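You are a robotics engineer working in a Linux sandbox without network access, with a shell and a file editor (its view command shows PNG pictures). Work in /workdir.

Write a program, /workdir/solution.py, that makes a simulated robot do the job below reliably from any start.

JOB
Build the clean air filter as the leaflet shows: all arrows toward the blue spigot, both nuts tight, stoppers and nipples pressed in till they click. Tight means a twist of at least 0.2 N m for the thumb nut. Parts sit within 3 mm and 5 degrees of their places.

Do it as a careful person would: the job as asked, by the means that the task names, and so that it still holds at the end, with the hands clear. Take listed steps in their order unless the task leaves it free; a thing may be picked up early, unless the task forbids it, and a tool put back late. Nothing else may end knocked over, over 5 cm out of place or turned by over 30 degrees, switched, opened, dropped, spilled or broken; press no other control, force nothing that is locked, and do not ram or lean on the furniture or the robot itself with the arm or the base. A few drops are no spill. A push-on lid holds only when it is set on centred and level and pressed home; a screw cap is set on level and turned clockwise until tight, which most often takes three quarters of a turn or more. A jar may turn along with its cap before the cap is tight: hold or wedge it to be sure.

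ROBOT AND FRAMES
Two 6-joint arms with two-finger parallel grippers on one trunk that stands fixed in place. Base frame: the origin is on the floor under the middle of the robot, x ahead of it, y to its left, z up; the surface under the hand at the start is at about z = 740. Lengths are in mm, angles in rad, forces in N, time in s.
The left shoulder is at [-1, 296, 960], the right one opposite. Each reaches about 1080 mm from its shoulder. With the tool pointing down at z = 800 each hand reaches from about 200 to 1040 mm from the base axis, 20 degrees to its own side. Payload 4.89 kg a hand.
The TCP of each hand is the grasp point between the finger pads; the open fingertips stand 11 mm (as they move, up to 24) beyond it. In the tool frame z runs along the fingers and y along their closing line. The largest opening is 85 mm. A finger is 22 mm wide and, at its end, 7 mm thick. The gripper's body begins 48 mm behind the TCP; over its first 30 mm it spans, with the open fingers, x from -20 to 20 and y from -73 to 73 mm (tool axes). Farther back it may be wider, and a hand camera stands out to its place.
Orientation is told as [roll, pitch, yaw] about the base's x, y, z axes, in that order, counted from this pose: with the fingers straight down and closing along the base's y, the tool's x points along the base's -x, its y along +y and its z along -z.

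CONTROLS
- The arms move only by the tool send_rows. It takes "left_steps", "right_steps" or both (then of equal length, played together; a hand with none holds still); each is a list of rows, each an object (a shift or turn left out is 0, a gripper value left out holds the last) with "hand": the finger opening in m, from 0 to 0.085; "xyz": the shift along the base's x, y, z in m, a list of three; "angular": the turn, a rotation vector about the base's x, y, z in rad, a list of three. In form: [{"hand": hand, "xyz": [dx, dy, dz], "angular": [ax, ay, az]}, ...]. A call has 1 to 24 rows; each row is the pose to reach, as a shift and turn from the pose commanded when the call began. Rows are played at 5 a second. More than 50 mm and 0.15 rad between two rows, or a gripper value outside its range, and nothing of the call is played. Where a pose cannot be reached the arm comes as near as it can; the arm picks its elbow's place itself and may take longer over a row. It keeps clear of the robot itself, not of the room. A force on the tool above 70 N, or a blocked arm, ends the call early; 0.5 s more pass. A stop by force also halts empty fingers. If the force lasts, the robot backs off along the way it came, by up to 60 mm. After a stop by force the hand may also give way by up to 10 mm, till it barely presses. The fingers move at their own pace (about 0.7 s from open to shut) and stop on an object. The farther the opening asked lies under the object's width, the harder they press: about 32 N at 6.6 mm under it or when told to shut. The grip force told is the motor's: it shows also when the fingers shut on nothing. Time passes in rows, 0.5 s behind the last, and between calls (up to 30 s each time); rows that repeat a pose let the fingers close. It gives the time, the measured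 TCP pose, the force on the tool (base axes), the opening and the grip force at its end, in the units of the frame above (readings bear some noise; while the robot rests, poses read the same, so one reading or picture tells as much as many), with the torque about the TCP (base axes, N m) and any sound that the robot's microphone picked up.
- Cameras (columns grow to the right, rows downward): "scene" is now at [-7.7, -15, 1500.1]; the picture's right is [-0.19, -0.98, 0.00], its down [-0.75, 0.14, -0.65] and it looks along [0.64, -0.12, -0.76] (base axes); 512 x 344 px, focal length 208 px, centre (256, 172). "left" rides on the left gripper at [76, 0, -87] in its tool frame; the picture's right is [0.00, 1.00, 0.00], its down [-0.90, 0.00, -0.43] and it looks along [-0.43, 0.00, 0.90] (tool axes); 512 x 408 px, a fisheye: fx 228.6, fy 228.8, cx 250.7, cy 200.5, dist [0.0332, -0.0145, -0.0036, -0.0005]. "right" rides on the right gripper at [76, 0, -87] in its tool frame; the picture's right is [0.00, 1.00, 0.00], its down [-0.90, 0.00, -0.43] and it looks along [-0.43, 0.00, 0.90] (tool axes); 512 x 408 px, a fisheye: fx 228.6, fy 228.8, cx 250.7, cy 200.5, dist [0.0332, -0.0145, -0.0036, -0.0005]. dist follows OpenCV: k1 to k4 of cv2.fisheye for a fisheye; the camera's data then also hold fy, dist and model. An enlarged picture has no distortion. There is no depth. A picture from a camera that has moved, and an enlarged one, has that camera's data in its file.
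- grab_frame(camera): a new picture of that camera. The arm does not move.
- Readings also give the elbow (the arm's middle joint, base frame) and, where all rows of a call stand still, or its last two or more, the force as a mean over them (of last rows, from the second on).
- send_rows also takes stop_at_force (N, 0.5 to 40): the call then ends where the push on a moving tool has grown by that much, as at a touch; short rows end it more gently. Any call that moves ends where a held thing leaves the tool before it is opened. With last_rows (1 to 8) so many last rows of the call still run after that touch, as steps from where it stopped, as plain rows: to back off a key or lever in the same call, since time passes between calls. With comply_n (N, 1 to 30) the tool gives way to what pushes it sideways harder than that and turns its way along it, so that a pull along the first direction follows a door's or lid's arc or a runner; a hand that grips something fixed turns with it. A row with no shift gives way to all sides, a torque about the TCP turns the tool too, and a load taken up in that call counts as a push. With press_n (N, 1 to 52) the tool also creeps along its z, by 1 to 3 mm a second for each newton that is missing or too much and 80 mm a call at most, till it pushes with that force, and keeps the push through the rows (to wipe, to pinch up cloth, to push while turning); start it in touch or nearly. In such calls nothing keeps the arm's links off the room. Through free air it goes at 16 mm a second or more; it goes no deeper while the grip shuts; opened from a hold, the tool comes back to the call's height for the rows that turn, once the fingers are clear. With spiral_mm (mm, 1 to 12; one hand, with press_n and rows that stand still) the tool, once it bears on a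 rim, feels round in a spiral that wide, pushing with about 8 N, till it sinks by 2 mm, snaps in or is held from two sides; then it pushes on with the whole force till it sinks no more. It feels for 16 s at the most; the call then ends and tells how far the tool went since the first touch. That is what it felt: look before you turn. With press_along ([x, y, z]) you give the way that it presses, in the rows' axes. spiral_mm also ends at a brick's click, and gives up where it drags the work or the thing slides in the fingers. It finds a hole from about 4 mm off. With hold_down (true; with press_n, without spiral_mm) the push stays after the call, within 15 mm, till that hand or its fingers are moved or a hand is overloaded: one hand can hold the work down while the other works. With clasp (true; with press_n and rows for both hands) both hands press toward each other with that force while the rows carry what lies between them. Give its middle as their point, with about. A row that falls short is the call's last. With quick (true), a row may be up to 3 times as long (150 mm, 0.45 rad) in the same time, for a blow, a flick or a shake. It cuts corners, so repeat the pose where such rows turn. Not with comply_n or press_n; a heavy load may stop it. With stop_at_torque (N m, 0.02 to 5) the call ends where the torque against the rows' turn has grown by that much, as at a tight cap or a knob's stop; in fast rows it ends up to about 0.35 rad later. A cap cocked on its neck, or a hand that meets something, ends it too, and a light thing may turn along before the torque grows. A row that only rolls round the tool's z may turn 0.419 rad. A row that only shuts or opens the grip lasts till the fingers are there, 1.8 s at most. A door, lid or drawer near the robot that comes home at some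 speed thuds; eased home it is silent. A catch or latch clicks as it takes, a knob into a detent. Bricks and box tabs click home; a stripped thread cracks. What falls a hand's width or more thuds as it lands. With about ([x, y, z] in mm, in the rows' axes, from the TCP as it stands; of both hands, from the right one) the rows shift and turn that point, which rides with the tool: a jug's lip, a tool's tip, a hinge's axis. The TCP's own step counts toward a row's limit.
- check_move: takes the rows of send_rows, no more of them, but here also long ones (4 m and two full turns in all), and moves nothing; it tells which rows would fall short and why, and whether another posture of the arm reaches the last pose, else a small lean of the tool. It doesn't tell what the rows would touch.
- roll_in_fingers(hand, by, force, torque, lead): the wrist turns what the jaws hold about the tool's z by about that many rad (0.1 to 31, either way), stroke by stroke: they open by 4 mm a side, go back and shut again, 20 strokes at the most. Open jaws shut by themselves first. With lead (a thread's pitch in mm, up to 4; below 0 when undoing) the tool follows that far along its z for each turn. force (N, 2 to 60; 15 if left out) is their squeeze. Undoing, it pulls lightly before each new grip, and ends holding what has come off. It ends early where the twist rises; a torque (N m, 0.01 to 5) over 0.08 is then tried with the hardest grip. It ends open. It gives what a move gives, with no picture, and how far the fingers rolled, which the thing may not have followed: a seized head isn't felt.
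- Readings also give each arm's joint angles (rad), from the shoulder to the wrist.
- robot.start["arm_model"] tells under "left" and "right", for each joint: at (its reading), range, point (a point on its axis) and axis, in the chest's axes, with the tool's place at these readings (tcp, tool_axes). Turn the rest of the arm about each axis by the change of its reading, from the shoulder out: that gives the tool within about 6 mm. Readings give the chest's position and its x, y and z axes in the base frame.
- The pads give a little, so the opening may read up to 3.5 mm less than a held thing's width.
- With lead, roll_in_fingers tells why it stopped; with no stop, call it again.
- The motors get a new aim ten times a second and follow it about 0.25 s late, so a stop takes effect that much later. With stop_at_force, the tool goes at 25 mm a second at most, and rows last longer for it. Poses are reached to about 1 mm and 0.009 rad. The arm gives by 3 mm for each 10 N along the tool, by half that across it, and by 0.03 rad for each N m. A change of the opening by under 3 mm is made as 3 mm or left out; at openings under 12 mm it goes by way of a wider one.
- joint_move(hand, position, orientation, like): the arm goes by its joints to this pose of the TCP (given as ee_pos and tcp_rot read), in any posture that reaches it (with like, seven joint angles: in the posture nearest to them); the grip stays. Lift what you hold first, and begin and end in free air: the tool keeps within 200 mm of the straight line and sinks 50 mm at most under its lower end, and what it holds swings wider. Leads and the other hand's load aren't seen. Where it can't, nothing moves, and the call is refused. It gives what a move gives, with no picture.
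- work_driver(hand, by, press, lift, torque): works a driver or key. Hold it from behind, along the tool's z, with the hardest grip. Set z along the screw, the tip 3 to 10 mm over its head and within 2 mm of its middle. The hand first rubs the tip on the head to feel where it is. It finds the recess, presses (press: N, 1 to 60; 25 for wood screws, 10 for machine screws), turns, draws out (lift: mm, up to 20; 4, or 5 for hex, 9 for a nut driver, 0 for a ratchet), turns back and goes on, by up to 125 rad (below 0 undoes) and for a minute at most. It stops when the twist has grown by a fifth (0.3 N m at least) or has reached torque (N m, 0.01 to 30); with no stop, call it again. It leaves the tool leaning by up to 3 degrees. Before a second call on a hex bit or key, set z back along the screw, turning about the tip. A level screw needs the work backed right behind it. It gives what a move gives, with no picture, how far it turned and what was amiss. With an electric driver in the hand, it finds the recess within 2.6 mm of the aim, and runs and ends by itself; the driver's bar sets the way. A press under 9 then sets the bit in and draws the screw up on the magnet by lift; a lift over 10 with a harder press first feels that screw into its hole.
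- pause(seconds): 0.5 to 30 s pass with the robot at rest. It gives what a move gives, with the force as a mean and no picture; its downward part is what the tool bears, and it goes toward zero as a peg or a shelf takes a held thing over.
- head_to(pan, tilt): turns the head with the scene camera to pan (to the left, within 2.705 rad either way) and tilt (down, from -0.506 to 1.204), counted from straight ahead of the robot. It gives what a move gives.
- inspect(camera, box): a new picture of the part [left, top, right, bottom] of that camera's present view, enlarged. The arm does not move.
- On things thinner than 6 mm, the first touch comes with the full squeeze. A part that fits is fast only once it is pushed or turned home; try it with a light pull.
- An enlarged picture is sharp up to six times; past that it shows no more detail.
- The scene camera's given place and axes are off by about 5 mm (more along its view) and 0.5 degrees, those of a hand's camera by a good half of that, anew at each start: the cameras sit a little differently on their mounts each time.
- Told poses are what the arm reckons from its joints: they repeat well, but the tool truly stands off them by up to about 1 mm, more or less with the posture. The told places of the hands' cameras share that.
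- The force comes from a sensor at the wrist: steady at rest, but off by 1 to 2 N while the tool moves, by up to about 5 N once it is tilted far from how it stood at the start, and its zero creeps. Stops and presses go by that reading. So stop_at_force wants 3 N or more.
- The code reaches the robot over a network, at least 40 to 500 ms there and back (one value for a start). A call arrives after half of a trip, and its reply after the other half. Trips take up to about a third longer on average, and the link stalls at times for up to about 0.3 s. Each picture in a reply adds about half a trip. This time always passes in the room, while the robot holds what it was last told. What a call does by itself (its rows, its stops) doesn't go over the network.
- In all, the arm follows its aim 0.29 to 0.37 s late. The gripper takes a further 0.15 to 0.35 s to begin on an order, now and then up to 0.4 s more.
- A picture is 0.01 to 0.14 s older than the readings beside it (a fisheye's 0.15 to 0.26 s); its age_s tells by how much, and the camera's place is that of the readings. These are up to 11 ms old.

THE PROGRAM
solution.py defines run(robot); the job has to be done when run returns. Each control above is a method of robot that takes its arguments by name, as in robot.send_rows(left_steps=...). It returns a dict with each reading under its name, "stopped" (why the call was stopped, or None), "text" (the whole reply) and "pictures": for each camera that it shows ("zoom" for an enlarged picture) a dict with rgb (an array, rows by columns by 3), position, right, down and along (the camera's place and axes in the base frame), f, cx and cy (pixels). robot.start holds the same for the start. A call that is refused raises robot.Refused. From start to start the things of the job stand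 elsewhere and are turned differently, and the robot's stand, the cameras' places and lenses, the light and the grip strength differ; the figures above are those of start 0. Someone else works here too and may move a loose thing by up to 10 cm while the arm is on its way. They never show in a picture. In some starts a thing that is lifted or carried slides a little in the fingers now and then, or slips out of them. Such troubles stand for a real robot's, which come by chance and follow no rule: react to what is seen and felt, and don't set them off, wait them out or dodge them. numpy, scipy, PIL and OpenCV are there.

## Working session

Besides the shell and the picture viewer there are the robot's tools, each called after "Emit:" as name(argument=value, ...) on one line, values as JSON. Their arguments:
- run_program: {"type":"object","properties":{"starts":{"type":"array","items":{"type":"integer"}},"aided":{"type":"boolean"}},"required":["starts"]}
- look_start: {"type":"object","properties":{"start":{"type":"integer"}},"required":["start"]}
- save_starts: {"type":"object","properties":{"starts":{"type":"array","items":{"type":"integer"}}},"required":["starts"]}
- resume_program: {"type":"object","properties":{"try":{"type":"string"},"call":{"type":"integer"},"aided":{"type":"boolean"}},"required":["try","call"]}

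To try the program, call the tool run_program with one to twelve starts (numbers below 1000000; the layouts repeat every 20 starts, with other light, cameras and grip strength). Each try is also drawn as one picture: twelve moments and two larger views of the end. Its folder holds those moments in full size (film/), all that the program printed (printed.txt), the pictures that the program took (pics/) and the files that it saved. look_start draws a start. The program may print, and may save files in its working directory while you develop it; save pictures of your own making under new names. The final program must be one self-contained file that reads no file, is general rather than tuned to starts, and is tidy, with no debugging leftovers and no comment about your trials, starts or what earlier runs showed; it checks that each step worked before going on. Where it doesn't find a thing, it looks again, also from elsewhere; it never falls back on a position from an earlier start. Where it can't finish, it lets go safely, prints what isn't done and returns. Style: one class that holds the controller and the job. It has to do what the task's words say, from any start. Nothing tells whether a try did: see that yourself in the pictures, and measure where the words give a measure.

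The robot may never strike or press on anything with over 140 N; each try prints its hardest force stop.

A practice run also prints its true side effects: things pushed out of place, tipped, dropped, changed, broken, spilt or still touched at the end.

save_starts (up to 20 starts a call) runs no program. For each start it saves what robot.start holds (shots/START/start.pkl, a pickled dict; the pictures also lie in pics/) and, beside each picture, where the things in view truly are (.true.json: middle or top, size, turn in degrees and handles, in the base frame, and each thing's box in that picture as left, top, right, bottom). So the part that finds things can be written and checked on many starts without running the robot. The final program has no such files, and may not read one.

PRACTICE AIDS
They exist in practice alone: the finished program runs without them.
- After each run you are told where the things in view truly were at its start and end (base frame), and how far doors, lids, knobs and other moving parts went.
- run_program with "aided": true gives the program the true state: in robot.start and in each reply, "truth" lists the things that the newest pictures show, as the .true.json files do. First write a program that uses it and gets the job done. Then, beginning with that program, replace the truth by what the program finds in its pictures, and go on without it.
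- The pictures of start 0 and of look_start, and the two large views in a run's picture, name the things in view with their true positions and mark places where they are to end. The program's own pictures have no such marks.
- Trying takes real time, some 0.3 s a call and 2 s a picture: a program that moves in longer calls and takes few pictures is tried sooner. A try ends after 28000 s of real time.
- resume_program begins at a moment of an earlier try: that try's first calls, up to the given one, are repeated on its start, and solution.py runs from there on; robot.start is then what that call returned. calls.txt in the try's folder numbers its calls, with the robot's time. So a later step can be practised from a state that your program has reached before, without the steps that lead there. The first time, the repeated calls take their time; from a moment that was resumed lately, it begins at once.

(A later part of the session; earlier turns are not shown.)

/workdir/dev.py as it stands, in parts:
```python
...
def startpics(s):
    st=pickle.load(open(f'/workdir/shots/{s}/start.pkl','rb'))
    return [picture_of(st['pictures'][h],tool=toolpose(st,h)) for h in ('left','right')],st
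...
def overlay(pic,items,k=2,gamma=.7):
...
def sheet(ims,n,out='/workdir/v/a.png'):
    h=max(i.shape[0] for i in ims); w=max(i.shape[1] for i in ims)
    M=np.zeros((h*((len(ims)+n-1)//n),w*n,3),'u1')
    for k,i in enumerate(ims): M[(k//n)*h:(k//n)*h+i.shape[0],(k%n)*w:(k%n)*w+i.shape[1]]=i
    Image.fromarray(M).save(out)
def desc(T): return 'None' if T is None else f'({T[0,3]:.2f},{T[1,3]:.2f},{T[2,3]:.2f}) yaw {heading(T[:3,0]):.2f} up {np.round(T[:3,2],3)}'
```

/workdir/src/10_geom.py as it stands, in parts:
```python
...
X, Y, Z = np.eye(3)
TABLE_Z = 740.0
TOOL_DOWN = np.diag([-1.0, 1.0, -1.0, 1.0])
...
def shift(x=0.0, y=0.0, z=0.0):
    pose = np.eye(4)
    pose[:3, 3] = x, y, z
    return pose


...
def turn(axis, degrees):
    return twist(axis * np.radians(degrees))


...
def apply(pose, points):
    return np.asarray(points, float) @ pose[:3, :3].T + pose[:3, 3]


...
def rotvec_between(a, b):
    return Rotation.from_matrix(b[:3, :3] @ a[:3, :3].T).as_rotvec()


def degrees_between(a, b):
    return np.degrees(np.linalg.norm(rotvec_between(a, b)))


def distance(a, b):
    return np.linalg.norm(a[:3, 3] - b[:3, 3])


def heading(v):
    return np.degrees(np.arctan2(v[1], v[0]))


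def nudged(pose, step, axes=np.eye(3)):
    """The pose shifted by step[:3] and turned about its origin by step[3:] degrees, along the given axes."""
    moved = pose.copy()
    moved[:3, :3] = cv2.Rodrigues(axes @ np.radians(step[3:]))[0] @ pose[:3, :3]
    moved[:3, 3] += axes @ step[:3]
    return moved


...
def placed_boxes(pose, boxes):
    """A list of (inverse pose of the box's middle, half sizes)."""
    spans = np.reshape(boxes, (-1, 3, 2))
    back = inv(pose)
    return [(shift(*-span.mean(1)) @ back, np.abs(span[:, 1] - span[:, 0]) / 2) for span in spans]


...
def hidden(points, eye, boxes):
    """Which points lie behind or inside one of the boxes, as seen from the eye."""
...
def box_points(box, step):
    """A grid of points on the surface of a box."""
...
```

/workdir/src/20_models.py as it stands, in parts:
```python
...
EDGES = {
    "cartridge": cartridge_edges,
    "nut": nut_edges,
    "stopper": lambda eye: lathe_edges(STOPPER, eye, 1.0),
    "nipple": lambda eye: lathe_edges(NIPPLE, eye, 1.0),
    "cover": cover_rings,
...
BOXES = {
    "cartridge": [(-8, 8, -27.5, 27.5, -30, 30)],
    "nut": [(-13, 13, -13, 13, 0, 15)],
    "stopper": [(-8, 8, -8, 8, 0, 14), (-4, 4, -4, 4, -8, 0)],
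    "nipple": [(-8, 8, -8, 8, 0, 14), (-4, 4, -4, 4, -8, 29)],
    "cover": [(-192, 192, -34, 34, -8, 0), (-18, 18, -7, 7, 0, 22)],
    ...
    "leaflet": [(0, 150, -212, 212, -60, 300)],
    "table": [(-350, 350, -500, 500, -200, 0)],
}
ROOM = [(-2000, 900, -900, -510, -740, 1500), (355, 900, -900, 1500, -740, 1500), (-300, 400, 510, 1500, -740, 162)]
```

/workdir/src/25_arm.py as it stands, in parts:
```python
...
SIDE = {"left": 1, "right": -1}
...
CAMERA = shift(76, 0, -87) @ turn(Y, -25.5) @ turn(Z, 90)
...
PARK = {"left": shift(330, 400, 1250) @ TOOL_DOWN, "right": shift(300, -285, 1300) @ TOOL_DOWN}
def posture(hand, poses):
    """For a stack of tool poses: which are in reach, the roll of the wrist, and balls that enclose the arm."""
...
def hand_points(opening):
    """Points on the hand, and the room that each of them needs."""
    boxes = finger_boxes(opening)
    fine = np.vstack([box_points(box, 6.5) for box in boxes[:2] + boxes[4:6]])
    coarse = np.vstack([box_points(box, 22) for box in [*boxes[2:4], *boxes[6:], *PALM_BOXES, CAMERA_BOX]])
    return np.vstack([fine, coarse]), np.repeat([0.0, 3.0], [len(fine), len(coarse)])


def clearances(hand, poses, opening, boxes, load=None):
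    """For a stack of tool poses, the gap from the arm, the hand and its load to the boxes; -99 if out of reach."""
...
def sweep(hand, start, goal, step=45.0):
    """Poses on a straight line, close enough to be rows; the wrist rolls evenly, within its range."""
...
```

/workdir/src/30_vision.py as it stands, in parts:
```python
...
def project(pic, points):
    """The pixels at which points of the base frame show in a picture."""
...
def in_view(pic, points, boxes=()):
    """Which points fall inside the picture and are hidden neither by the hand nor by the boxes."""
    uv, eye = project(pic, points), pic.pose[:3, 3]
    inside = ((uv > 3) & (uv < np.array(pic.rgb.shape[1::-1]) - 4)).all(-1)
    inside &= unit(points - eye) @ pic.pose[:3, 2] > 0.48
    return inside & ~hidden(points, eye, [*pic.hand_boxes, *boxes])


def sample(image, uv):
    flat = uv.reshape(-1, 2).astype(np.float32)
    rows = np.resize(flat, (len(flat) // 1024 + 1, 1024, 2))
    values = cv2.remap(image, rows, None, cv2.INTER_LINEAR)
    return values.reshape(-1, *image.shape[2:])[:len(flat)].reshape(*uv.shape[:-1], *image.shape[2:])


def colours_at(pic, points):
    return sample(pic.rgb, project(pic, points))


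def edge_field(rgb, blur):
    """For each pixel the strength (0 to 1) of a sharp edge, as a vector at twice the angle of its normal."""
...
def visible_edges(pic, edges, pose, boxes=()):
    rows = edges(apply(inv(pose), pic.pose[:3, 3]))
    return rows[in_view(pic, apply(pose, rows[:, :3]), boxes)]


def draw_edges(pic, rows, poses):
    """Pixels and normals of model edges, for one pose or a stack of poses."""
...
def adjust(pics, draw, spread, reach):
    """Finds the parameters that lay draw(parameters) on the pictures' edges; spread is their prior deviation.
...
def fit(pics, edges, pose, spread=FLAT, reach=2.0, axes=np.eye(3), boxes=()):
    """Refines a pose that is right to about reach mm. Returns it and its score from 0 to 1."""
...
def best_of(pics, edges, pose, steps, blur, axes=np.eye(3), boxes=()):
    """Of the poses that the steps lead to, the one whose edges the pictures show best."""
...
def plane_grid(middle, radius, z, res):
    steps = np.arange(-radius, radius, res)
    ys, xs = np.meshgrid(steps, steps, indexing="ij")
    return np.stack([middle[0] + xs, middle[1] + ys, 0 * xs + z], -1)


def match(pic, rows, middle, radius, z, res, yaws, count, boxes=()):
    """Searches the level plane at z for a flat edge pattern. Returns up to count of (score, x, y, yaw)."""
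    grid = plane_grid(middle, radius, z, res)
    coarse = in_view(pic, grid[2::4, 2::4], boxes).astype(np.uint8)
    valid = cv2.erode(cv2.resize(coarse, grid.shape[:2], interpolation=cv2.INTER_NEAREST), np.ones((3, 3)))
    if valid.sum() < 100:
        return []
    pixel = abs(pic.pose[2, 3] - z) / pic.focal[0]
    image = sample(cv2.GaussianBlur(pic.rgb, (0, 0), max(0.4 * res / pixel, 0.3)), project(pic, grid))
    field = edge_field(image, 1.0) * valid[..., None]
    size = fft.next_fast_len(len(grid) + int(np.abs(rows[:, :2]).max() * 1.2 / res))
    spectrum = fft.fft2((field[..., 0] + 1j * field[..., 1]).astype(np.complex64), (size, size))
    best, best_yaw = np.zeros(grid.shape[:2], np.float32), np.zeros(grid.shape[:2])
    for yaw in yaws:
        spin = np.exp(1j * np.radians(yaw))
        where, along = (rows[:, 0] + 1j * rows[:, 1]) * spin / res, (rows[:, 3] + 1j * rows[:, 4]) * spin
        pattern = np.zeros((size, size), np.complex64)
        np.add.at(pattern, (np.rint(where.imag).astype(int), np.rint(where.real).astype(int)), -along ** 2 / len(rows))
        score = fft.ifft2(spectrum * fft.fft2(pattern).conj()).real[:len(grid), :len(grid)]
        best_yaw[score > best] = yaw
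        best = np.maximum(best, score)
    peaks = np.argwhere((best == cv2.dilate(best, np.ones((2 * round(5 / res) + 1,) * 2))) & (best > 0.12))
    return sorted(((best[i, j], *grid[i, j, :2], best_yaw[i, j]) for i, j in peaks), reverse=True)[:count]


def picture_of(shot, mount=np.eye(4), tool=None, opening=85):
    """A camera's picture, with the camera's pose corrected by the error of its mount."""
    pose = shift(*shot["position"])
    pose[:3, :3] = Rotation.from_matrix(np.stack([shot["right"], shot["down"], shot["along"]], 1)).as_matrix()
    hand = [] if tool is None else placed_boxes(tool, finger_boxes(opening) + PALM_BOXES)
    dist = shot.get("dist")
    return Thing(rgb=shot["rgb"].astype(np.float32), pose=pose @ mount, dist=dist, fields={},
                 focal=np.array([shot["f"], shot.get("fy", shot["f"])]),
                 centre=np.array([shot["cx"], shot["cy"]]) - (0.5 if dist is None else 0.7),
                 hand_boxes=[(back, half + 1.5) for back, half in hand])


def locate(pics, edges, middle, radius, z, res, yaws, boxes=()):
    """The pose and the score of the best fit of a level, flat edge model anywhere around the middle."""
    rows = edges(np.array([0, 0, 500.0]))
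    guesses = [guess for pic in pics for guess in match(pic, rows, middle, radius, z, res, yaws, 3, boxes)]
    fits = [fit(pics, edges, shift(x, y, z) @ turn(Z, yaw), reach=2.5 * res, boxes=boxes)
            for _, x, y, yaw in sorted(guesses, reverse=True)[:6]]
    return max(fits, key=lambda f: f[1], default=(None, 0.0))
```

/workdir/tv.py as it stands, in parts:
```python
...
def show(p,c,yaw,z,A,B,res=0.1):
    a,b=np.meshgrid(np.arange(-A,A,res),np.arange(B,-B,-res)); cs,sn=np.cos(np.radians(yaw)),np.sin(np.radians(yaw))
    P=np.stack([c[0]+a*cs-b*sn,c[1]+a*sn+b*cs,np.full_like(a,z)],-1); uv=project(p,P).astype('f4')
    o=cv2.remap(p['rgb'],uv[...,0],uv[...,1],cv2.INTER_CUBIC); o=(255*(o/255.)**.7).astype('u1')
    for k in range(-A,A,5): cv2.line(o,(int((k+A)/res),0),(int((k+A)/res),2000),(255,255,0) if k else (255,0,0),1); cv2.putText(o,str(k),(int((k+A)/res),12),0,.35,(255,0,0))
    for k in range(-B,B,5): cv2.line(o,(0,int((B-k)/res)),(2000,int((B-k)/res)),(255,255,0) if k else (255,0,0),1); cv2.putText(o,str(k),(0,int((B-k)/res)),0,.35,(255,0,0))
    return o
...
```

```bash
cd /workdir && cat > t3.py <<'EOF'
from dev import *
def find_table(pics):
    grid = plane_grid((700, -100), 900, TABLE_Z, 5.0)
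    seen = [in_view(pic, grid) for pic in pics]
    tints = [np.log(colours_at(pic, grid) + 4) @ [-1, 0, 1] for pic in pics]
    middle = np.linalg.norm(grid[..., :2] - (650, -100), axis=-1) < 380
    votes = sum(np.where(tint > np.median(tint[view & middle]) - 0.15, 1.0, -1.0) * view for tint, view in zip(tints, seen))
    total = cv2.boxFilter(np.sign(votes), -1, (140, 200), borderType=cv2.BORDER_CONSTANT)
    guess = shift(*grid[np.unravel_index(total.argmax(), total.shape)])
    return guess, votes, fit(pics, EDGES["table"], guess, (30, 30, 0, 0, 0, 5), reach=25)
ims=[];vs=[]
for s in range(20):
    pics,st=startpics(s)
    g,v,(T,sc)=find_table(pics)
    t=time.time()
    L=T@shift(130,0,4)@turn(Y,29)
    L=best_of(pics,EDGES['leaflet'],L,[(x,y,0,0,0,a) for x in range(-80,81,8) for y in range(-96,97,8) for a in range(-12,13,3)],2.0)
    L,sl=fit(pics,EDGES['leaflet'],L,reach=8)
    print(s,g[:2,3],desc(T)[:36],round(sc,2),'|',desc(inv(T)@L)[:36],round(sl,2),time.time()-t)
    ims+=[overlay(p,[('table',T),('leaflet',L)],1) for p in pics]; vs.append(np.repeat((v*60+128).astype('u1')[...,None],3,2))
sheet(ims[20:36],4); sheet(vs,5,'v/b.png')
EOF
python t3.py
```

```text
0 [ 750. -135.] (750.03,-135.61,740.00) yaw 0.00 up  0.81 | (122.11,48.14,4.00) yaw -1.87 up [ 0 0.88 0.6454513072967529
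1 [755. -75.] (752.52,-78.08,740.00) yaw 0.15 up [ 0.64 | (93.76,-99.07,4.00) yaw 2.83 up [0.4 0.9 0.6263937950134277
2 [ 750. -130.] (750.31,-128.60,740.00) yaw -0.07 up 0.86 | (105.47,-51.81,4.00) yaw 1.75 up [0. 0.84 0.33807849884033203
3 [565. -80.] (557.60,-71.59,740.00) yaw -0.05 up  0.4 | (146.05,38.07,4.00) yaw -1.36 up [ 0 0.35 0.5381195545196533
4 [805. -70.] (801.40,-84.55,740.00) yaw 0.32 up [ 0.68 | (159.73,-80.19,4.00) yaw 0.28 up [0. 0.68 0.2152714729309082
5 [ 755. -130.] (754.87,-129.27,740.00) yaw 0.12 up  0.81 | (95.23,73.45,4.00) yaw 2.18 up [0.48 0.96 0.2793304920196533
6 [755. -80.] (750.28,-79.91,740.00) yaw 0.00 up [ 0.68 | (182.75,4.41,4.00) yaw 2.17 up [0.48 0.65 0.2353954315185547
7 [750. -80.] (747.67,-73.96,740.00) yaw -0.24 up  0.76 | (94.17,85.76,4.00) yaw 1.76 up [0.48 0.79 0.5678315162658691
8 [ 805. -130.] (803.04,-133.39,740.00) yaw -0.38 up 0.78 | (100.40,43.31,4.00) yaw -6.12 up [ 0 0.81 0.3010129928588867
9 [ 755. -180.] (751.94,-187.15,740.00) yaw -0.51 up 0.78 | (91.82,-7.75,4.00) yaw -5.30 up [ 0. 0.74 0.351604700088501
10 [705. -80.] (710.40,-77.68,740.00) yaw 0.19 up [ 0.66 | (109.96,42.98,4.00) yaw -0.55 up [ 0 0.86 0.4674673080444336
11 [ 690. -165.] (710.20,-185.34,740.00) yaw -2.29 up 0.37 | (72.12,-17.27,4.00) yaw 3.11 up [0.4 0.41 0.5843257904052734
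12 [ 650. -175.] (654.52,-176.90,740.00) yaw 0.05 up  0.76 | (132.15,-18.44,4.00) yaw 0.30 up [0. 0.8 0.608769416809082
13 [ 485. -185.] (481.27,-180.77,740.00) yaw 1.42 up  0.36 | (174.38,48.94,4.00) yaw -0.07 up [ 0 0.34 0.41046571731567383
14 [755. -65.] (751.43,-71.66,740.00) yaw -0.29 up  0.56 | (123.91,-111.67,4.00) yaw 2.26 up [0 0.74 0.5447475910186768
15 [795. -80.] (797.88,-75.64,740.00) yaw -0.16 up  0.75 | (114.27,39.36,4.00) yaw -1.57 up [ 0 0.9 0.2864038944244385
16 [750. -75.] (751.77,-79.28,740.00) yaw 0.03 up [ 0.86 | (106.10,54.62,4.00) yaw -6.49 up [ 0 0.72 0.46846556663513184
17 [ 755. -130.] (752.62,-133.19,740.00) yaw 0.01 up  0.65 | (61.21,34.27,4.00) yaw 11.83 up [0.4 0.53 0.44132256507873535
18 [805. -80.] (802.75,-80.23,740.00) yaw 0.07 up [ 0.7 | (131.10,81.96,4.00) yaw -12.18 up [  0.5 0.39726758003234863
19 [755. -70.] (750.11,-78.14,740.00) yaw -0.07 up  0.79 | (106.84,17.74,4.00) yaw -0.76 up [ 0 0.88 0.37001919746398926
```

View /workdir/v/a.png

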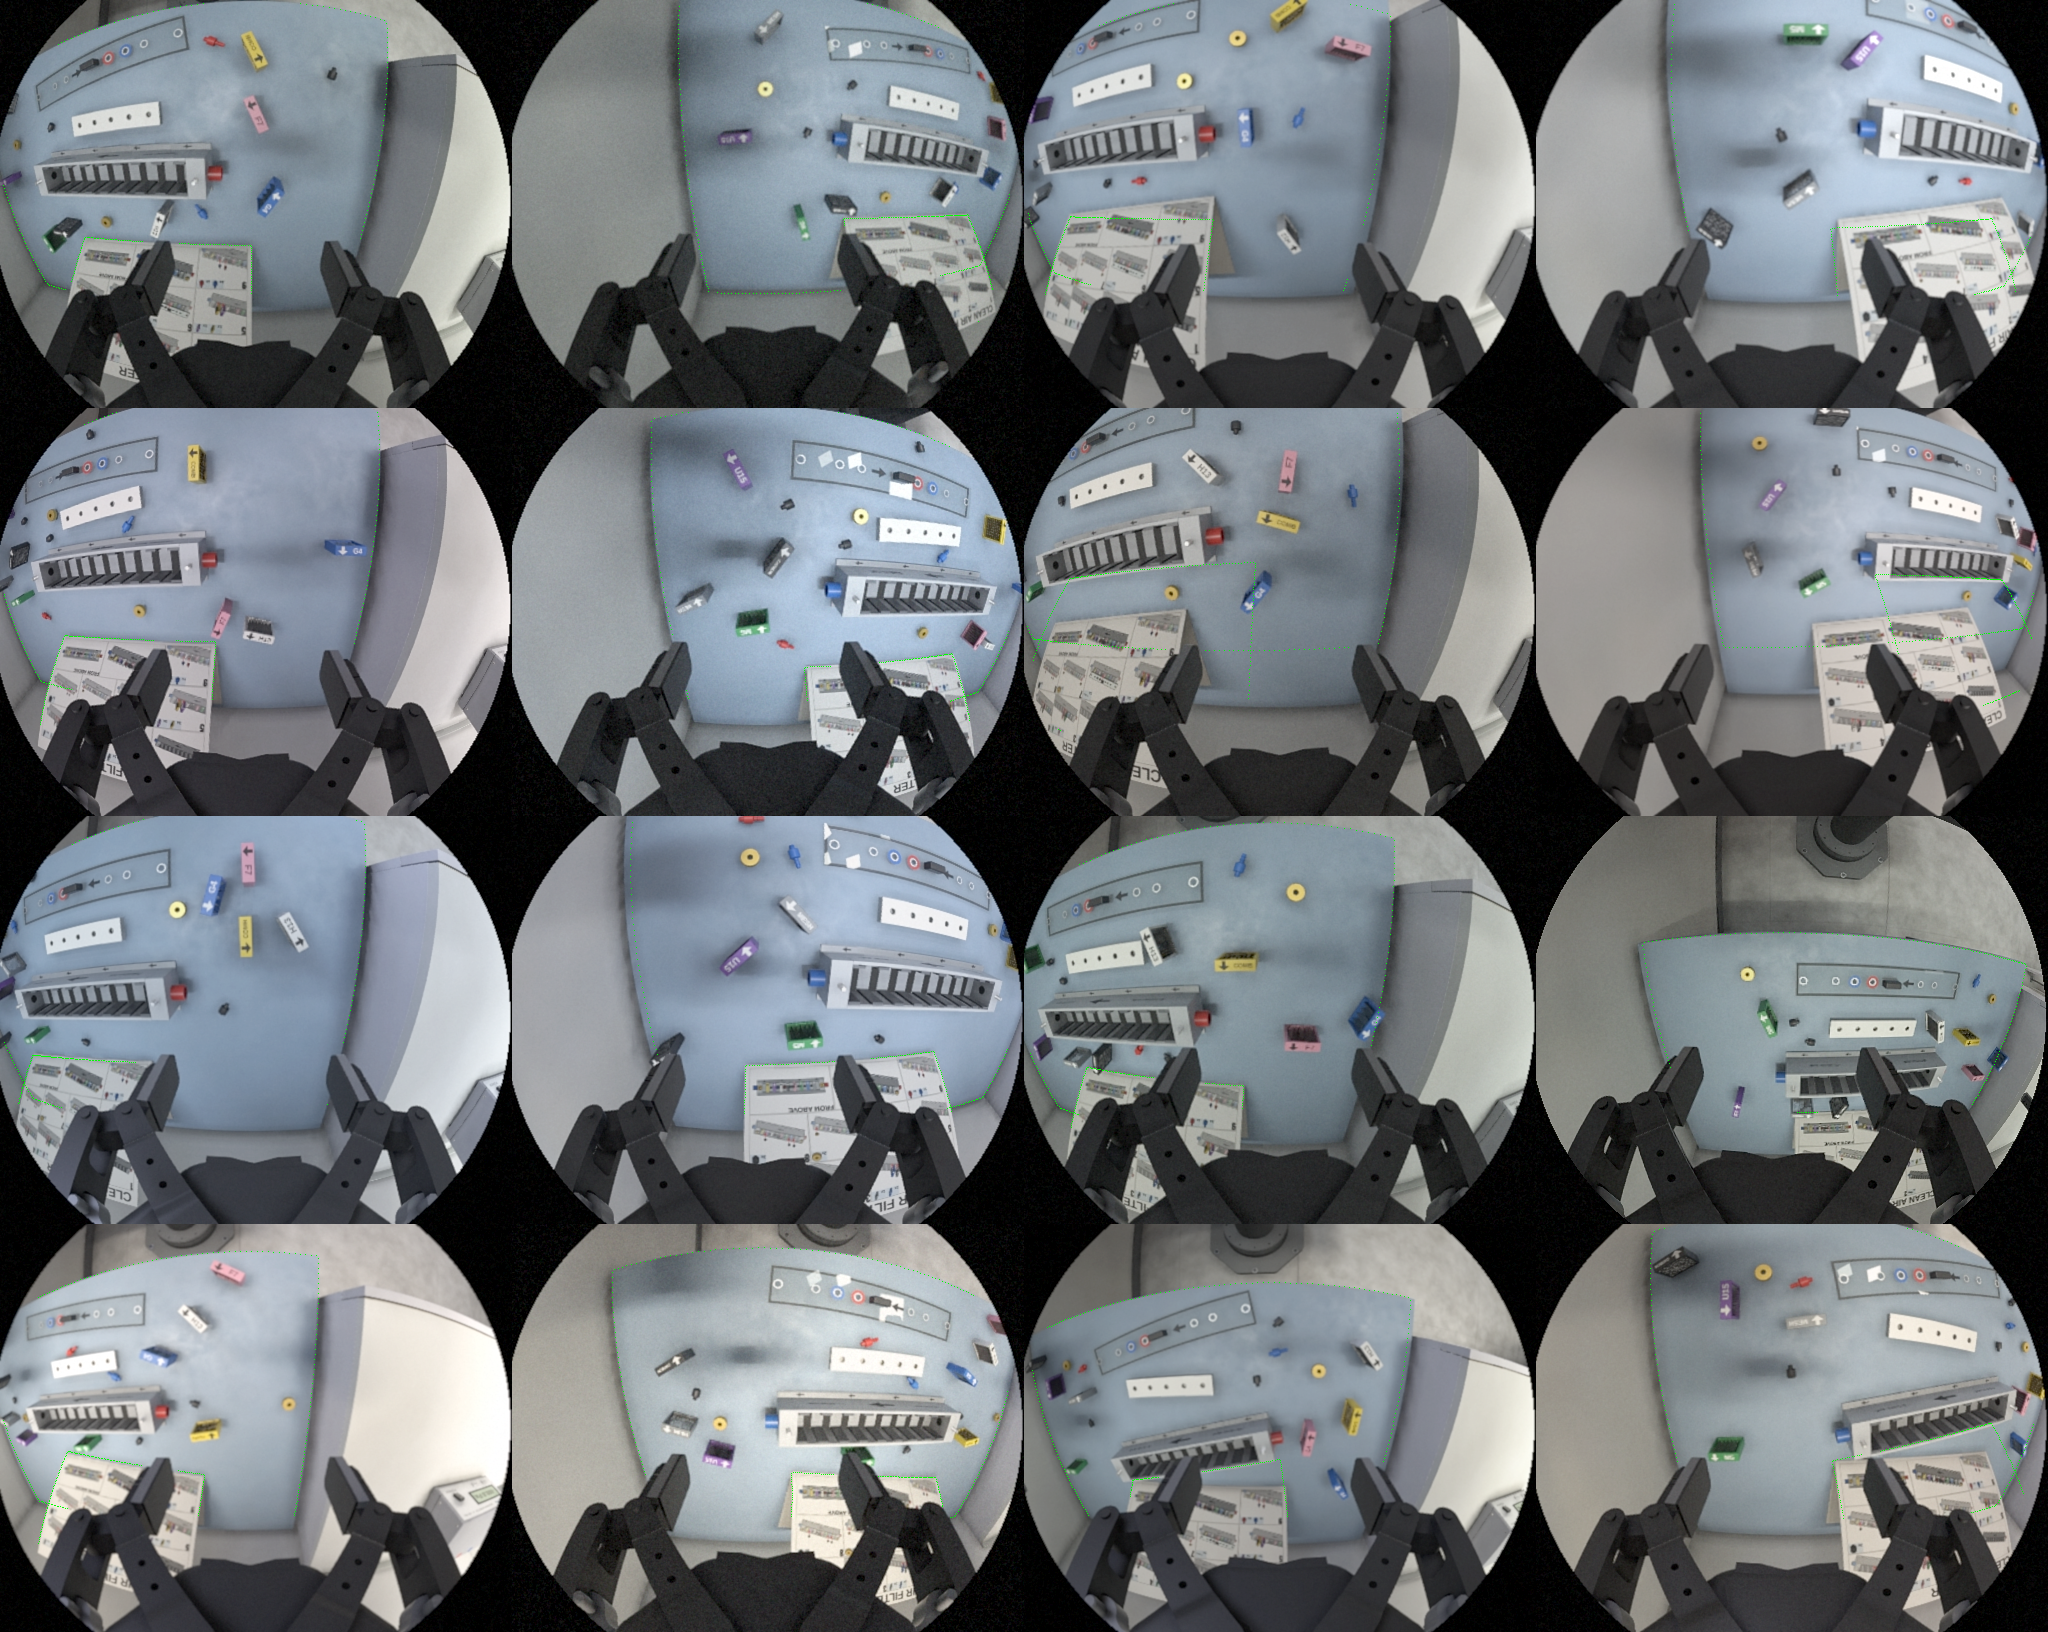

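View /workdir/v/b.png

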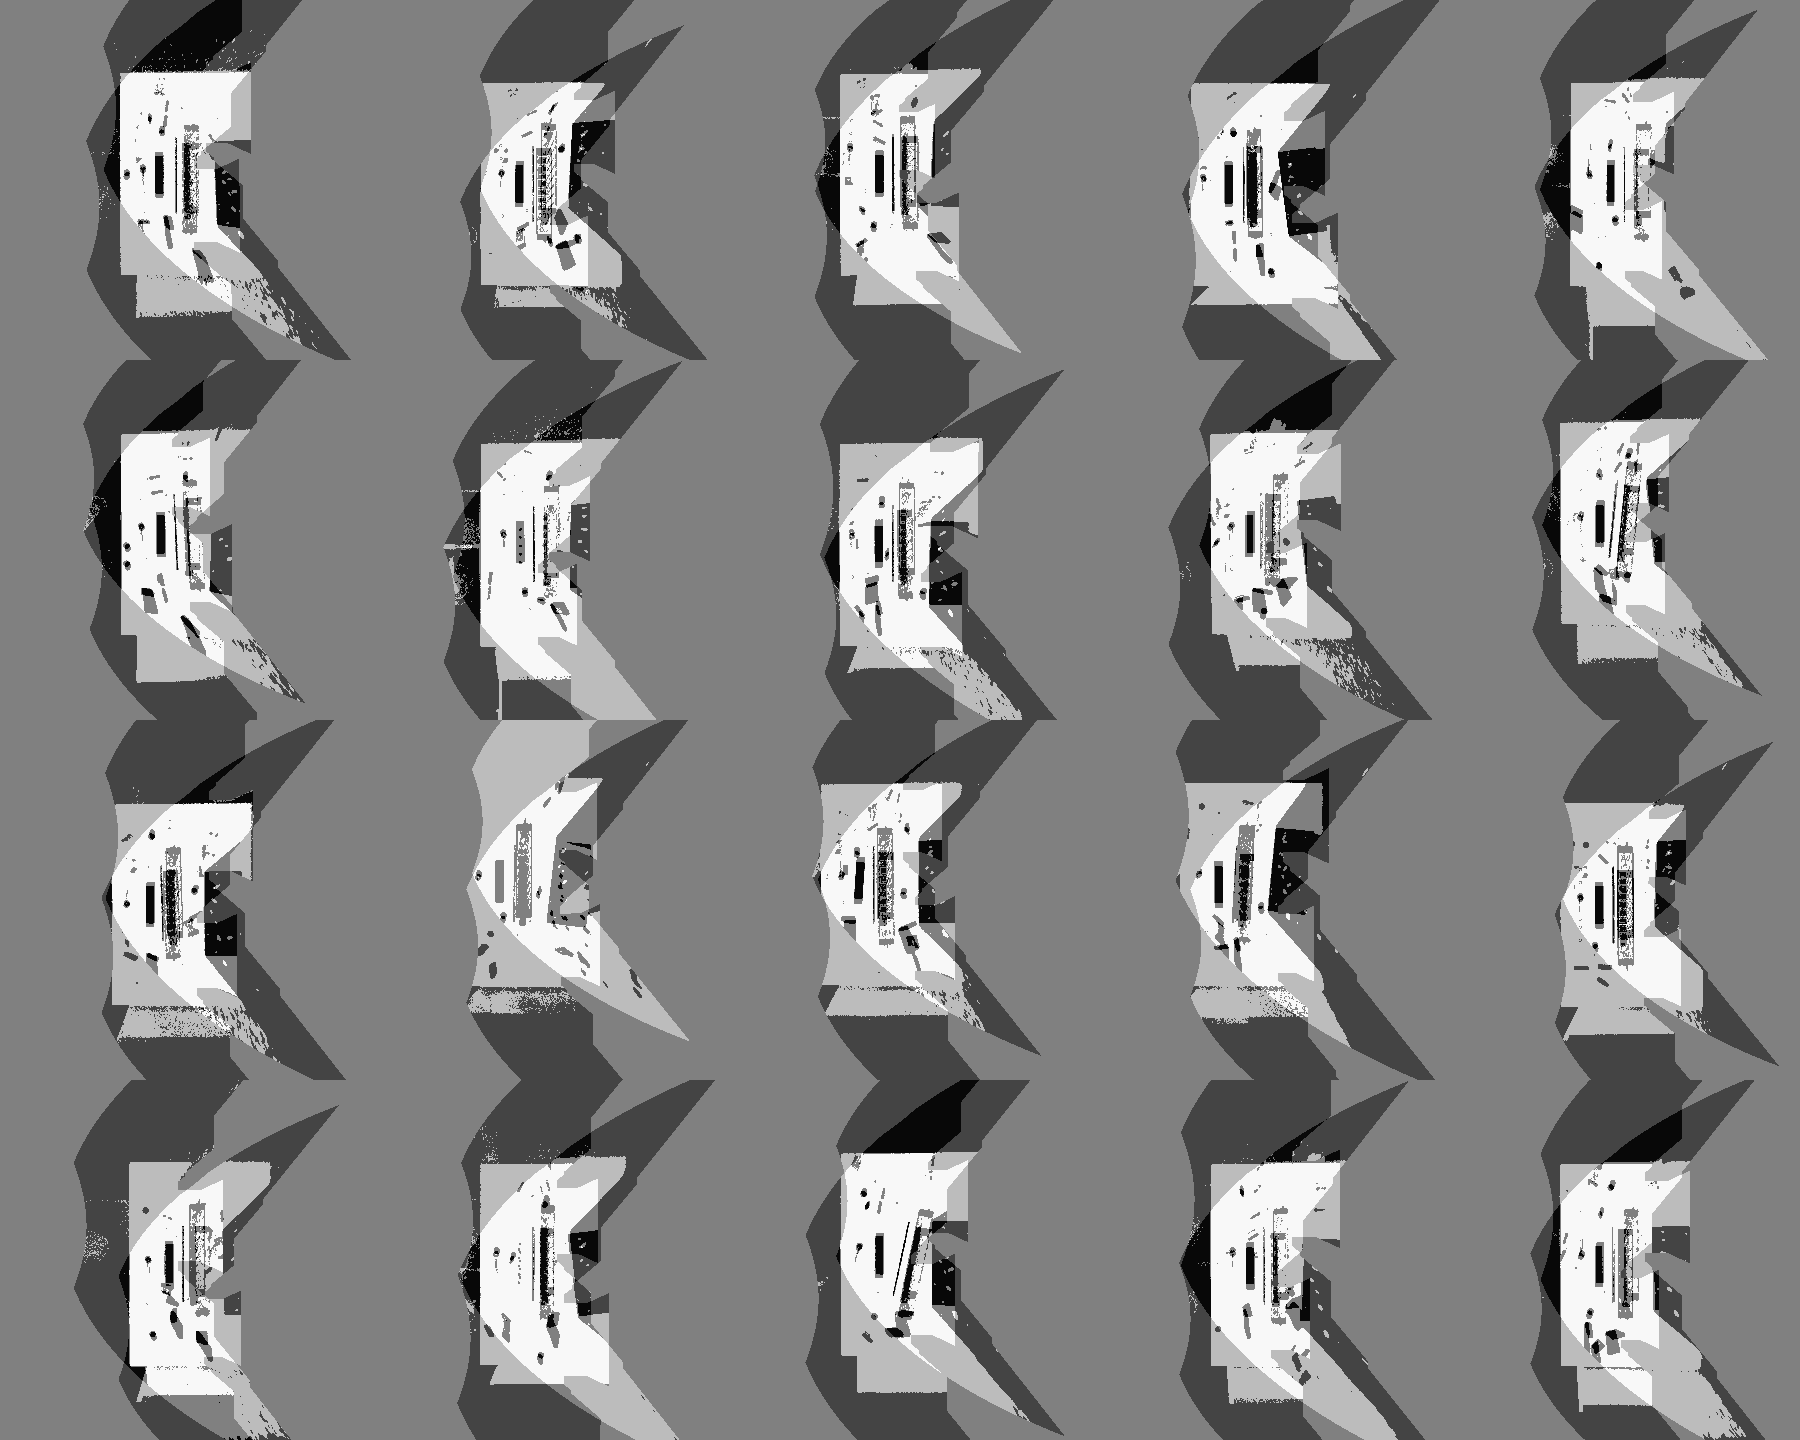

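```bash
cd /workdir && python - <<'EOF'
s=open('src/30_vision.py').read()
a=s.index('def match('); b=s.index('def picture_of')
s=s[:a]+'''def plane_edges(pics, middle, radius, z, res, boxes=()):
    """The edges that the pictures show on the level plane at z, as complex numbers on a grid."""
    grid = plane_grid(middle, radius, z, res)
    field, views = np.zeros(grid.shape[:2], np.complex64), np.zeros(grid.shape[:2], np.float32)
    for pic in pics:
        coarse = in_view(pic, grid[2::4, 2::4], boxes).astype(np.uint8)
        seen = cv2.erode(cv2.resize(coarse, grid.shape[:2], interpolation=cv2.INTER_NEAREST), np.ones((3, 3)))
        if seen.sum() > 100:
            pixel = abs(pic.pose[2, 3] - z) / pic.focal[0]
            image = sample(cv2.GaussianBlur(pic.rgb, (0, 0), max(0.4 * res / pixel, 0.3)), project(pic, grid))
            field += edge_field(image, 1.0) @ [1, 1j] * seen
            views += seen
    return Thing(grid=grid, res=res, field=field / np.maximum(views, 1))


def match(plane, rows, yaws, count):
    """Searches a plane for a flat edge pattern. Returns up to count poses, the best first."""
    side, res = len(plane.grid), plane.res
    size = fft.next_fast_len(side + int(np.abs(rows[:, :2]).max() * 1.2 / res))
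    spectrum = fft.fft2(plane.field, (size, size))
    best, best_yaw = np.zeros((side, side), np.float32), np.zeros((side, side))
    for yaw in yaws:
        spin = np.exp(1j * np.radians(yaw))
        where, along = (rows[:, 0] + 1j * rows[:, 1]) * spin / res, (rows[:, 3] + 1j * rows[:, 4]) * spin
        pattern = np.zeros((size, size), np.complex64)
        np.add.at(pattern, (np.rint(where.imag).astype(int), np.rint(where.real).astype(int)), -along ** 2 / len(rows))
        score = fft.ifft2(spectrum * fft.fft2(pattern).conj()).real[:side, :side]
        best_yaw[score > best] = yaw
        best = np.maximum(best, score)
    peaks = np.argwhere((best == cv2.dilate(best, np.ones((2 * round(5 / res) + 1,) * 2))) & (best > 0.12))
    peaks = sorted(map(tuple, peaks), key=lambda peak: -best[peak])[:count]
    return [shift(*plane.grid[peak]) @ turn(Z, best_yaw[peak]) for peak in peaks]


'''+s[b:]
a=s.index('def locate(')
s=s[:a]+'''def locate(pics, edges, middle, radius, z, res, yaws):
    """The pose and the score of the best fit of a level, flat edge model anywhere around the middle."""
    guesses = match(plane_edges(pics, middle, radius, z, res), edges(500 * Z), yaws, 4)
    return max((fit(pics, edges, guess, reach=2.5 * res) for guess in guesses), key=lambda f: f[1], default=(None, 0.0))


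'''
open('src/30_vision.py','w').write(s)
s=open('src/20_models.py').read()
s=s.replace('''    "table": [(-350, 350, -500, 500, -200, 0)],
}
ROOM = [(-2000, 900, -900, -510, -740, 1500), (355, 900, -900, 1500, -740, 1500), (-300, 400, 510, 1500, -740, 162)]
''','''    "table": [(-350, 350, -500, 500, -200, 0),  # its top, the walls to the right and behind, the cabinet
              (-2000, 900, -900, -510, -740, 1500), (355, 900, -900, 1500, -740, 1500), (-310, 400, 510, 1500, -740, 165)],
}
''')
open('src/20_models.py','w').write(s)
EOF
cat > src/50_control.py <<'EOF'
class FilterBuilder:
    """Drives the robot and builds the filter. A step that goes wrong raises RuntimeError."""

    def __init__(self, robot):
        self.robot = robot
        self.state = robot.start
        self.mount = {hand: np.eye(4) for hand in SIDE}
        self.active = "left"
        self.fixtures = {}
        self.loose = []
        self.fitted = []
        self.held = None

    # ------------------------------------------------------------ moving

    def call(self, control, **arguments):
        """Uses one of the robot's controls and keeps its readings. Returns why it stopped, or None."""
        self.state = getattr(self.robot, control)(**arguments)
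        return self.state["stopped"]

    def tool(self, hand):
        pose = shift(*self.state[f"{hand}_ee_pos"])
        pose[:3, :3] = Rotation.from_euler("xyz", self.state[f"{hand}_tcp_rot"]).as_matrix()
        return pose @ TOOL_DOWN

    def opening(self, hand):
        return self.state[f"{hand}_width"]

    def play(self, hand, poses, opening=None, **options):
        """Sends the poses as rows. Returns why the robot stopped, or None."""
        grip = {} if opening is None else {"hand": opening / 1000}
        base = self.tool(hand)
        for first in range(0, len(poses), 24):
            batch = poses[first:first + 24]
            rows = [{"xyz": ((pose - base)[:3, 3] / 1000).tolist(), "angular": rotvec_between(base, pose).tolist(), **grip}
                    for pose in batch]
            if self.call("send_rows", **{f"{hand}_steps": rows}, **options):
                break
            base = batch[-1]
        return self.state["stopped"]

    def glide(self, hand, goal, step=45.0, **options):
        return self.play(hand, [*sweep(hand, self.tool(hand), goal, step), goal], **options)

    def grip(self, hand, opening):
        self.call("send_rows", **{f"{hand}_steps": [{"hand": opening / 1000}]})
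        return self.opening(hand)

    def obstacles(self, without=None):
        things = [*self.fixtures.values(), *self.loose, *self.fitted]
        return [box for thing in things if thing is not without for box in placed_boxes(thing.pose, BOXES[thing.kind])]

    def load(self, hand):
        """Points on the part that the hand holds, in the tool's frame."""
        return apply(self.held.grip, part_points(self.held.part.kind)) if self.held and self.held.hand == hand else None

    def route(self, hand, goal, opening):
        """Rows that lead straight up, across above everything on the table, and straight down to the goal."""
        start, load = self.tool(hand), self.load(hand)
        room = [box for name in ("table", "leaflet") for box in placed_boxes(self.fixtures[name].pose, BOXES[name])]
        room += placed_boxes(self.fixtures["table"].pose, [(-350, 350, -500, 500, -200, CRUISE_Z - TABLE_Z - 14)])
        hub = shift(500, -50 + 190 * SIDE[hand], 1050)
        for level, detour in product((CRUISE_Z, CRUISE_Z + 70, CRUISE_Z + 160), range(4)):
            first, last = (raised(pose, level, opening, load) for pose in (start, goal))
            turned = [hub @ shift(*-pose[:3, 3]) @ pose for pose in (first, last)]
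            stops = [first, *([], turned[1:], turned[:1], turned)[detour], last]
            needed = min(8.0, clearances(hand, np.array([first, last]), opening, room, load).min() - 2)
            legs = [sweep(hand, a, b) for a, b in zip(stops, stops[1:])]
            if needed > -6 and all(clearances(hand, leg, opening, room, load).min() > needed for leg in legs):
                legs = [sweep(hand, start, first), *legs, sweep(hand, last, goal)]
                ends = [start, *(leg[-1] for leg in legs)]
                moving = [leg for leg, a in zip(legs, ends) if distance(a, leg[-1]) + degrees_between(a, leg[-1]) > 0.5]
                return [pose for leg in moving for pose in (*leg, leg[-1])] + [goal]
        raise RuntimeError(f"the {hand} arm has no clear way")

    def move(self, hand, goal, opening=None):
        for _ in range(3):
            stopped = self.play(hand, self.route(hand, goal, max(opening or 0, self.opening(hand))), opening)
            if stopped:
                raise RuntimeError(stopped)
            if distance(self.tool(hand), goal) < 3 and degrees_between(self.tool(hand), goal) < 2:
                return
        raise RuntimeError(f"the {hand} arm falls short")

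    def travel(self, hand, goal, opening=None):
        """Moves one hand to the goal, with the other one out of its way."""
        for other in set(SIDE) - {hand}:
            if distance(self.tool(other), PARK[other]) > 20:
                self.move(other, PARK[other])
        self.active = hand
        self.move(hand, goal, opening)

    # ------------------------------------------------------------ looking

    def snap(self, hand, point=None, radius=None):
        """A picture from the hand's camera: all that it sees, or enlarged around a point."""
        tool = self.tool(hand)
        if point is None:
            shot = self.robot.grab_frame(camera=hand)["pictures"][hand]
        else:
            lens = picture_of(self.robot.start["pictures"][hand])
            lens.pose = tool @ CAMERA @ self.mount[hand]
            half = np.clip(lens.focal[0] * np.arctan(radius / np.linalg.norm(lens.pose[:3, 3] - point)), 30, 200)
            middle = np.clip(project(lens, point), half, np.array(lens.rgb.shape[1::-1]) - half)
            box = [round(value) for value in (*(middle - half), *(middle + half))]
            shot = self.robot.inspect(camera=hand, box=box)["pictures"]["zoom"]
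        return picture_of(shot, self.mount[hand], tool, self.opening(hand))

    def go_view(self, point, range_, hands=tuple(SIDE), yaws=range(-135, 181, 45), leans=(0, 15, 30)):
        """Brings a camera to where it looks at the point from that far. Returns its hand, or None."""
        boxes, options = self.obstacles(), []
        room = placed_boxes(self.fixtures["leaflet"].pose, BOXES["leaflet"])
        for hand in hands:
            views = list(product(yaws, leans))
            poses = np.array([shift(*point) @ turn(Z, yaw) @ turn(Y, -lean) @ shift(76 - 0.09 * range_, 0, range_ - 87)
                              @ TOOL_DOWN for yaw, lean in views])
            rolls = posture(hand, np.array([self.tool(hand), *poses]))[1]
            for pose, (_, lean), roll, gap in zip(poses, views, rolls[1:], clearances(hand, poses, 85, boxes)):
                if gap > 15 and not hidden(np.asarray(point, float), (pose @ CAMERA)[:3, 3], room):
                    options.append((lean + 4 * abs(roll - rolls[0]) + 10 * (hand != self.active), hand, pose))
        if not options:
            return None
        _, hand, pose = min(options, key=lambda option: option[0])
        self.travel(hand, pose, 85)
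        return hand

    def find_room(self):
        """Finds the table, the leaflet, the housing and the block from high above."""
        pics = [picture_of(self.robot.start["pictures"][hand], tool=self.tool(hand)) for hand in SIDE]
        for ahead, pitch in ((440, 15), (540, 10), (400, 25)):
            for hand, y in (("left", 200), ("right", -290)):
                self.glide(hand, shift(ahead, y, 1200) @ turn(Y, -pitch) @ TOOL_DOWN, opening=85)
            pics += [self.snap(hand) for hand in SIDE]
            found = find_fixtures(pics)
            if found:
                self.fixtures = {kind: Thing(kind=kind, pose=pose) for kind, pose in found.items()}
                return
        raise RuntimeError("the table, the leaflet or the housing was not found")

    def calibrate(self, hand):
        """Measures how the hand's camera sits on its mount, by looking at the housing and the block from all sides."""
        marks = [self.fixtures["housing"], self.fixtures["block"]]
        point = (marks[0].pose[:3, 3] + marks[1].pose[:3, 3]) / 2 + 50 * SIDE[hand] * Y
        views = [((-135, -90), 15, 250), ((0,), 30, 270), ((0,), 0, 190), ((90,), 15, 230), ((135, 160), 0, 270)]
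        pics = [self.snap(hand) for yaws, lean, range_ in views
                if self.go_view(point, range_, [hand], np.multiply(yaws, SIDE[hand]), [lean])]
        error, poses, score = fit_mount(pics, [EDGES[mark.kind] for mark in marks], [mark.pose for mark in marks])
        if score < 0.5:
            raise RuntimeError(f"the {hand} camera could not be calibrated")
        self.mount[hand] = self.mount[hand] @ error
        for mark, pose in zip(marks, poses):
            mark.pose = pose

EOF
cat >> src/25_arm.py <<'EOF'
@lru_cache(None)
def part_points(kind):
    return np.vstack([box_points(box, 30 if kind == "cover" else 14) for box in BOXES[kind]])


def raised(pose, level, opening, load=None):
    """The tool pose, lifted if need be so that no point of the hand or its load is below the level."""
    points = hand_points(round(opening))[0]
    lowest = apply(pose, points if load is None else np.vstack([points, load]))[:, 2].min()
    return shift(z=max(0.0, level - lowest)) @ pose


EOF
sed -i 's/^TABLE_Z = 740.0/TABLE_Z = 740.0\nCRUISE_Z = 862.0/' src/10_geom.py
cat > src/40_find.py <<'EOF'
# ---------------------------------------------------------------- finding things

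def find_fixtures(pics):
    """The poses of the table, the leaflet, the housing and the block, or None if one of them is in doubt."""
    found = {"table": locate(pics, EDGES["table"], (700, -100), 850, TABLE_Z, 5.0, np.arange(-12, 12.5))}
    table = found["table"][0]
    if table is None:
        return None
    for kind, height in (("housing", 68), ("block", 16)):
        found[kind] = locate(pics, EDGES[kind], table[:2, 3] - (100, 0), 380, TABLE_Z + height, 2.5, np.arange(0, 180, 2))
    steps = [(x, y, 0, 0, 0, a) for x, y, a in product(range(-90, 91, 9), range(-135, 136, 9), range(-12, 13, 3))]
    leaflet = best_of(pics[-2:], EDGES["leaflet"], table @ shift(130, 0, 4) @ turn(Y, 29), steps, 2.0)
    found["leaflet"] = fit(pics, EDGES["leaflet"], leaflet, reach=8)
    if min(score for _, score in found.values()) < 0.45:
        return None
    poses = {kind: pose for kind, (pose, _) in found.items()}
    spigots = apply(poses["housing"], [(-206, 0, -20), (206, 0, -20)])
    redness = sum(colours_at(pic, spigots) @ [1, 0, -1] * in_view(pic, spigots) for pic in pics)
    if redness[1] > redness[0]:
        poses["housing"] = poses["housing"] @ turn(Z, 180)
    return poses


def fit_mount(pics, edges, poses):
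    """Fits the error of a camera's mount together with the poses of the flat marks that its pictures show."""
    error, score = np.eye(4), 0.0
    for reach in (6.0, 2.0):
        boxes = [placed_boxes(poses[0], BOXES["housing"]) if i else [] for i in range(len(poses))]
        seen = [(pic, i, visible_edges(pic, edges[i], pose, boxes[i])) for pic in pics for i, pose in enumerate(poses)]
        seen = [view for view in seen if len(view[2]) > 15]
        if len(seen) < 4:
            return error, poses, 0.0

        def draw(x, seen=seen, error=error, poses=poses):
            mount = nudged(error, x[:6])
            return [draw_edges(Thing(**{**vars(pic), "pose": pic.pose @ mount}), rows, nudged(poses[i], x[6 + 6 * i:12 + 6 * i]))
                    for pic, i, rows in seen]

        x, score = adjust([view[0] for view in seen], draw, [3, 3, 4, 0.4, 0.4, 0.4] + [5, 5, 0.1, 0, 0, 2] * len(poses), reach)
        error, poses = nudged(error, x[:6]), [nudged(pose, x[6 + 6 * i:12 + 6 * i]) for i, pose in enumerate(poses)]
    return error, poses, score


EOF
cat > dbg.py <<'EOF'


import pickle as _pk, time as _time
np.set_printoptions(precision=2,suppress=True,linewidth=170)
def desc(T): return 'None' if T is None else f'({T[0,3]:.1f},{T[1,3]:.1f},{T[2,3]:.1f}) yaw {heading(T[:3,0]):.1f} up {np.round(T[:3,2],3)}'
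_STD=('time_s','left_','right_','chest','head pan')
class Dbg(FilterBuilder):
    n=0; ncall=0
    def call(s,control,**a):
        r=super().call(control,**a); s.ncall+=1
        ex=[l[:300] for l in s.state['text'].split('\n') if l and not l.startswith(_STD) and 'joints allow' not in l and 'hardest' not in l]
        if ex: print(f'   #{s.ncall} t{s.state["time_s"]} {control}',ex)
        return r
    def snap(s,hand,point=None,radius=None):
        p=super().snap(hand,point,radius); s.n+=1; s.ncall+=1
        d=dict(vars(p),rgb=p.rgb.astype('u1'),fields={},hand=hand,point=point,radius=radius,tool=s.tool(hand),t=s.state['time_s'],
               fixtures={k:v.pose for k,v in s.fixtures.items()},held=s.held and (s.held.part.kind,s.held.grip),opening=s.opening(hand),
               loose=[dict(vars(t)) for t in s.loose],fitted=[dict(vars(t)) for t in s.fitted])
        _pk.dump(d,open(f'p{s.n:03d}.pkl','wb')); p.n=s.n
        return p
    def calibrate(s,hand):
        super().calibrate(hand); m=s.mount[hand]
        print('calibrated',hand,m[:3,3],np.degrees(rotvec_between(np.eye(4),m)),desc(s.fixtures['housing'].pose),desc(s.fixtures['block'].pose),'t',s.state['time_s'])
    def find_room(s):
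        super().find_room()
        for k,v in s.fixtures.items(): print(k,desc(v.pose))
EOF
cat > main.py <<'EOF'
def run(robot):
    b=Dbg(robot)
    b.find_room()
    for h in SIDE: b.calibrate(h)
    T=b.fixtures['table'].pose
    for x,y in [(-230,-360),(0,-360),(0,-120),(-230,-120),(-230,120),(0,120),(0,360),(-230,360),(200,360),(200,-360)]:
        P=apply(T,(x,y,0)); h=b.go_view(P,380); print('tile',x,y,h,b.state['time_s'])
        if h: b.snap(h,P,180)
    P=apply(b.fixtures['leaflet'].pose,(0,0,45))
    h=b.go_view(P,330,leans=(45,),yaws=(0,))
    if h: b.snap(h,apply(b.fixtures['leaflet'].pose,(0,-130,45)),75); b.snap(h,apply(b.fixtures['leaflet'].pose,(0,0,150)),230)
    for h in SIDE: b.move(h,PARK[h])
EOF
cat > build.sh <<'EOF'
#!/bin/sh
# no argument: development build with logging; "final": the plain program
cd /workdir
if [ "$1" = final ]; then cat src/*.py > solution.py; else cat src/[1-8]*.py dbg.py main.py > solution.py; fi
python -c "import ast;ast.parse(open('solution.py').read())"; wc -l solution.py
EOF
chmod +x build.sh; ./build.sh
```

```text
756 solution.py
```

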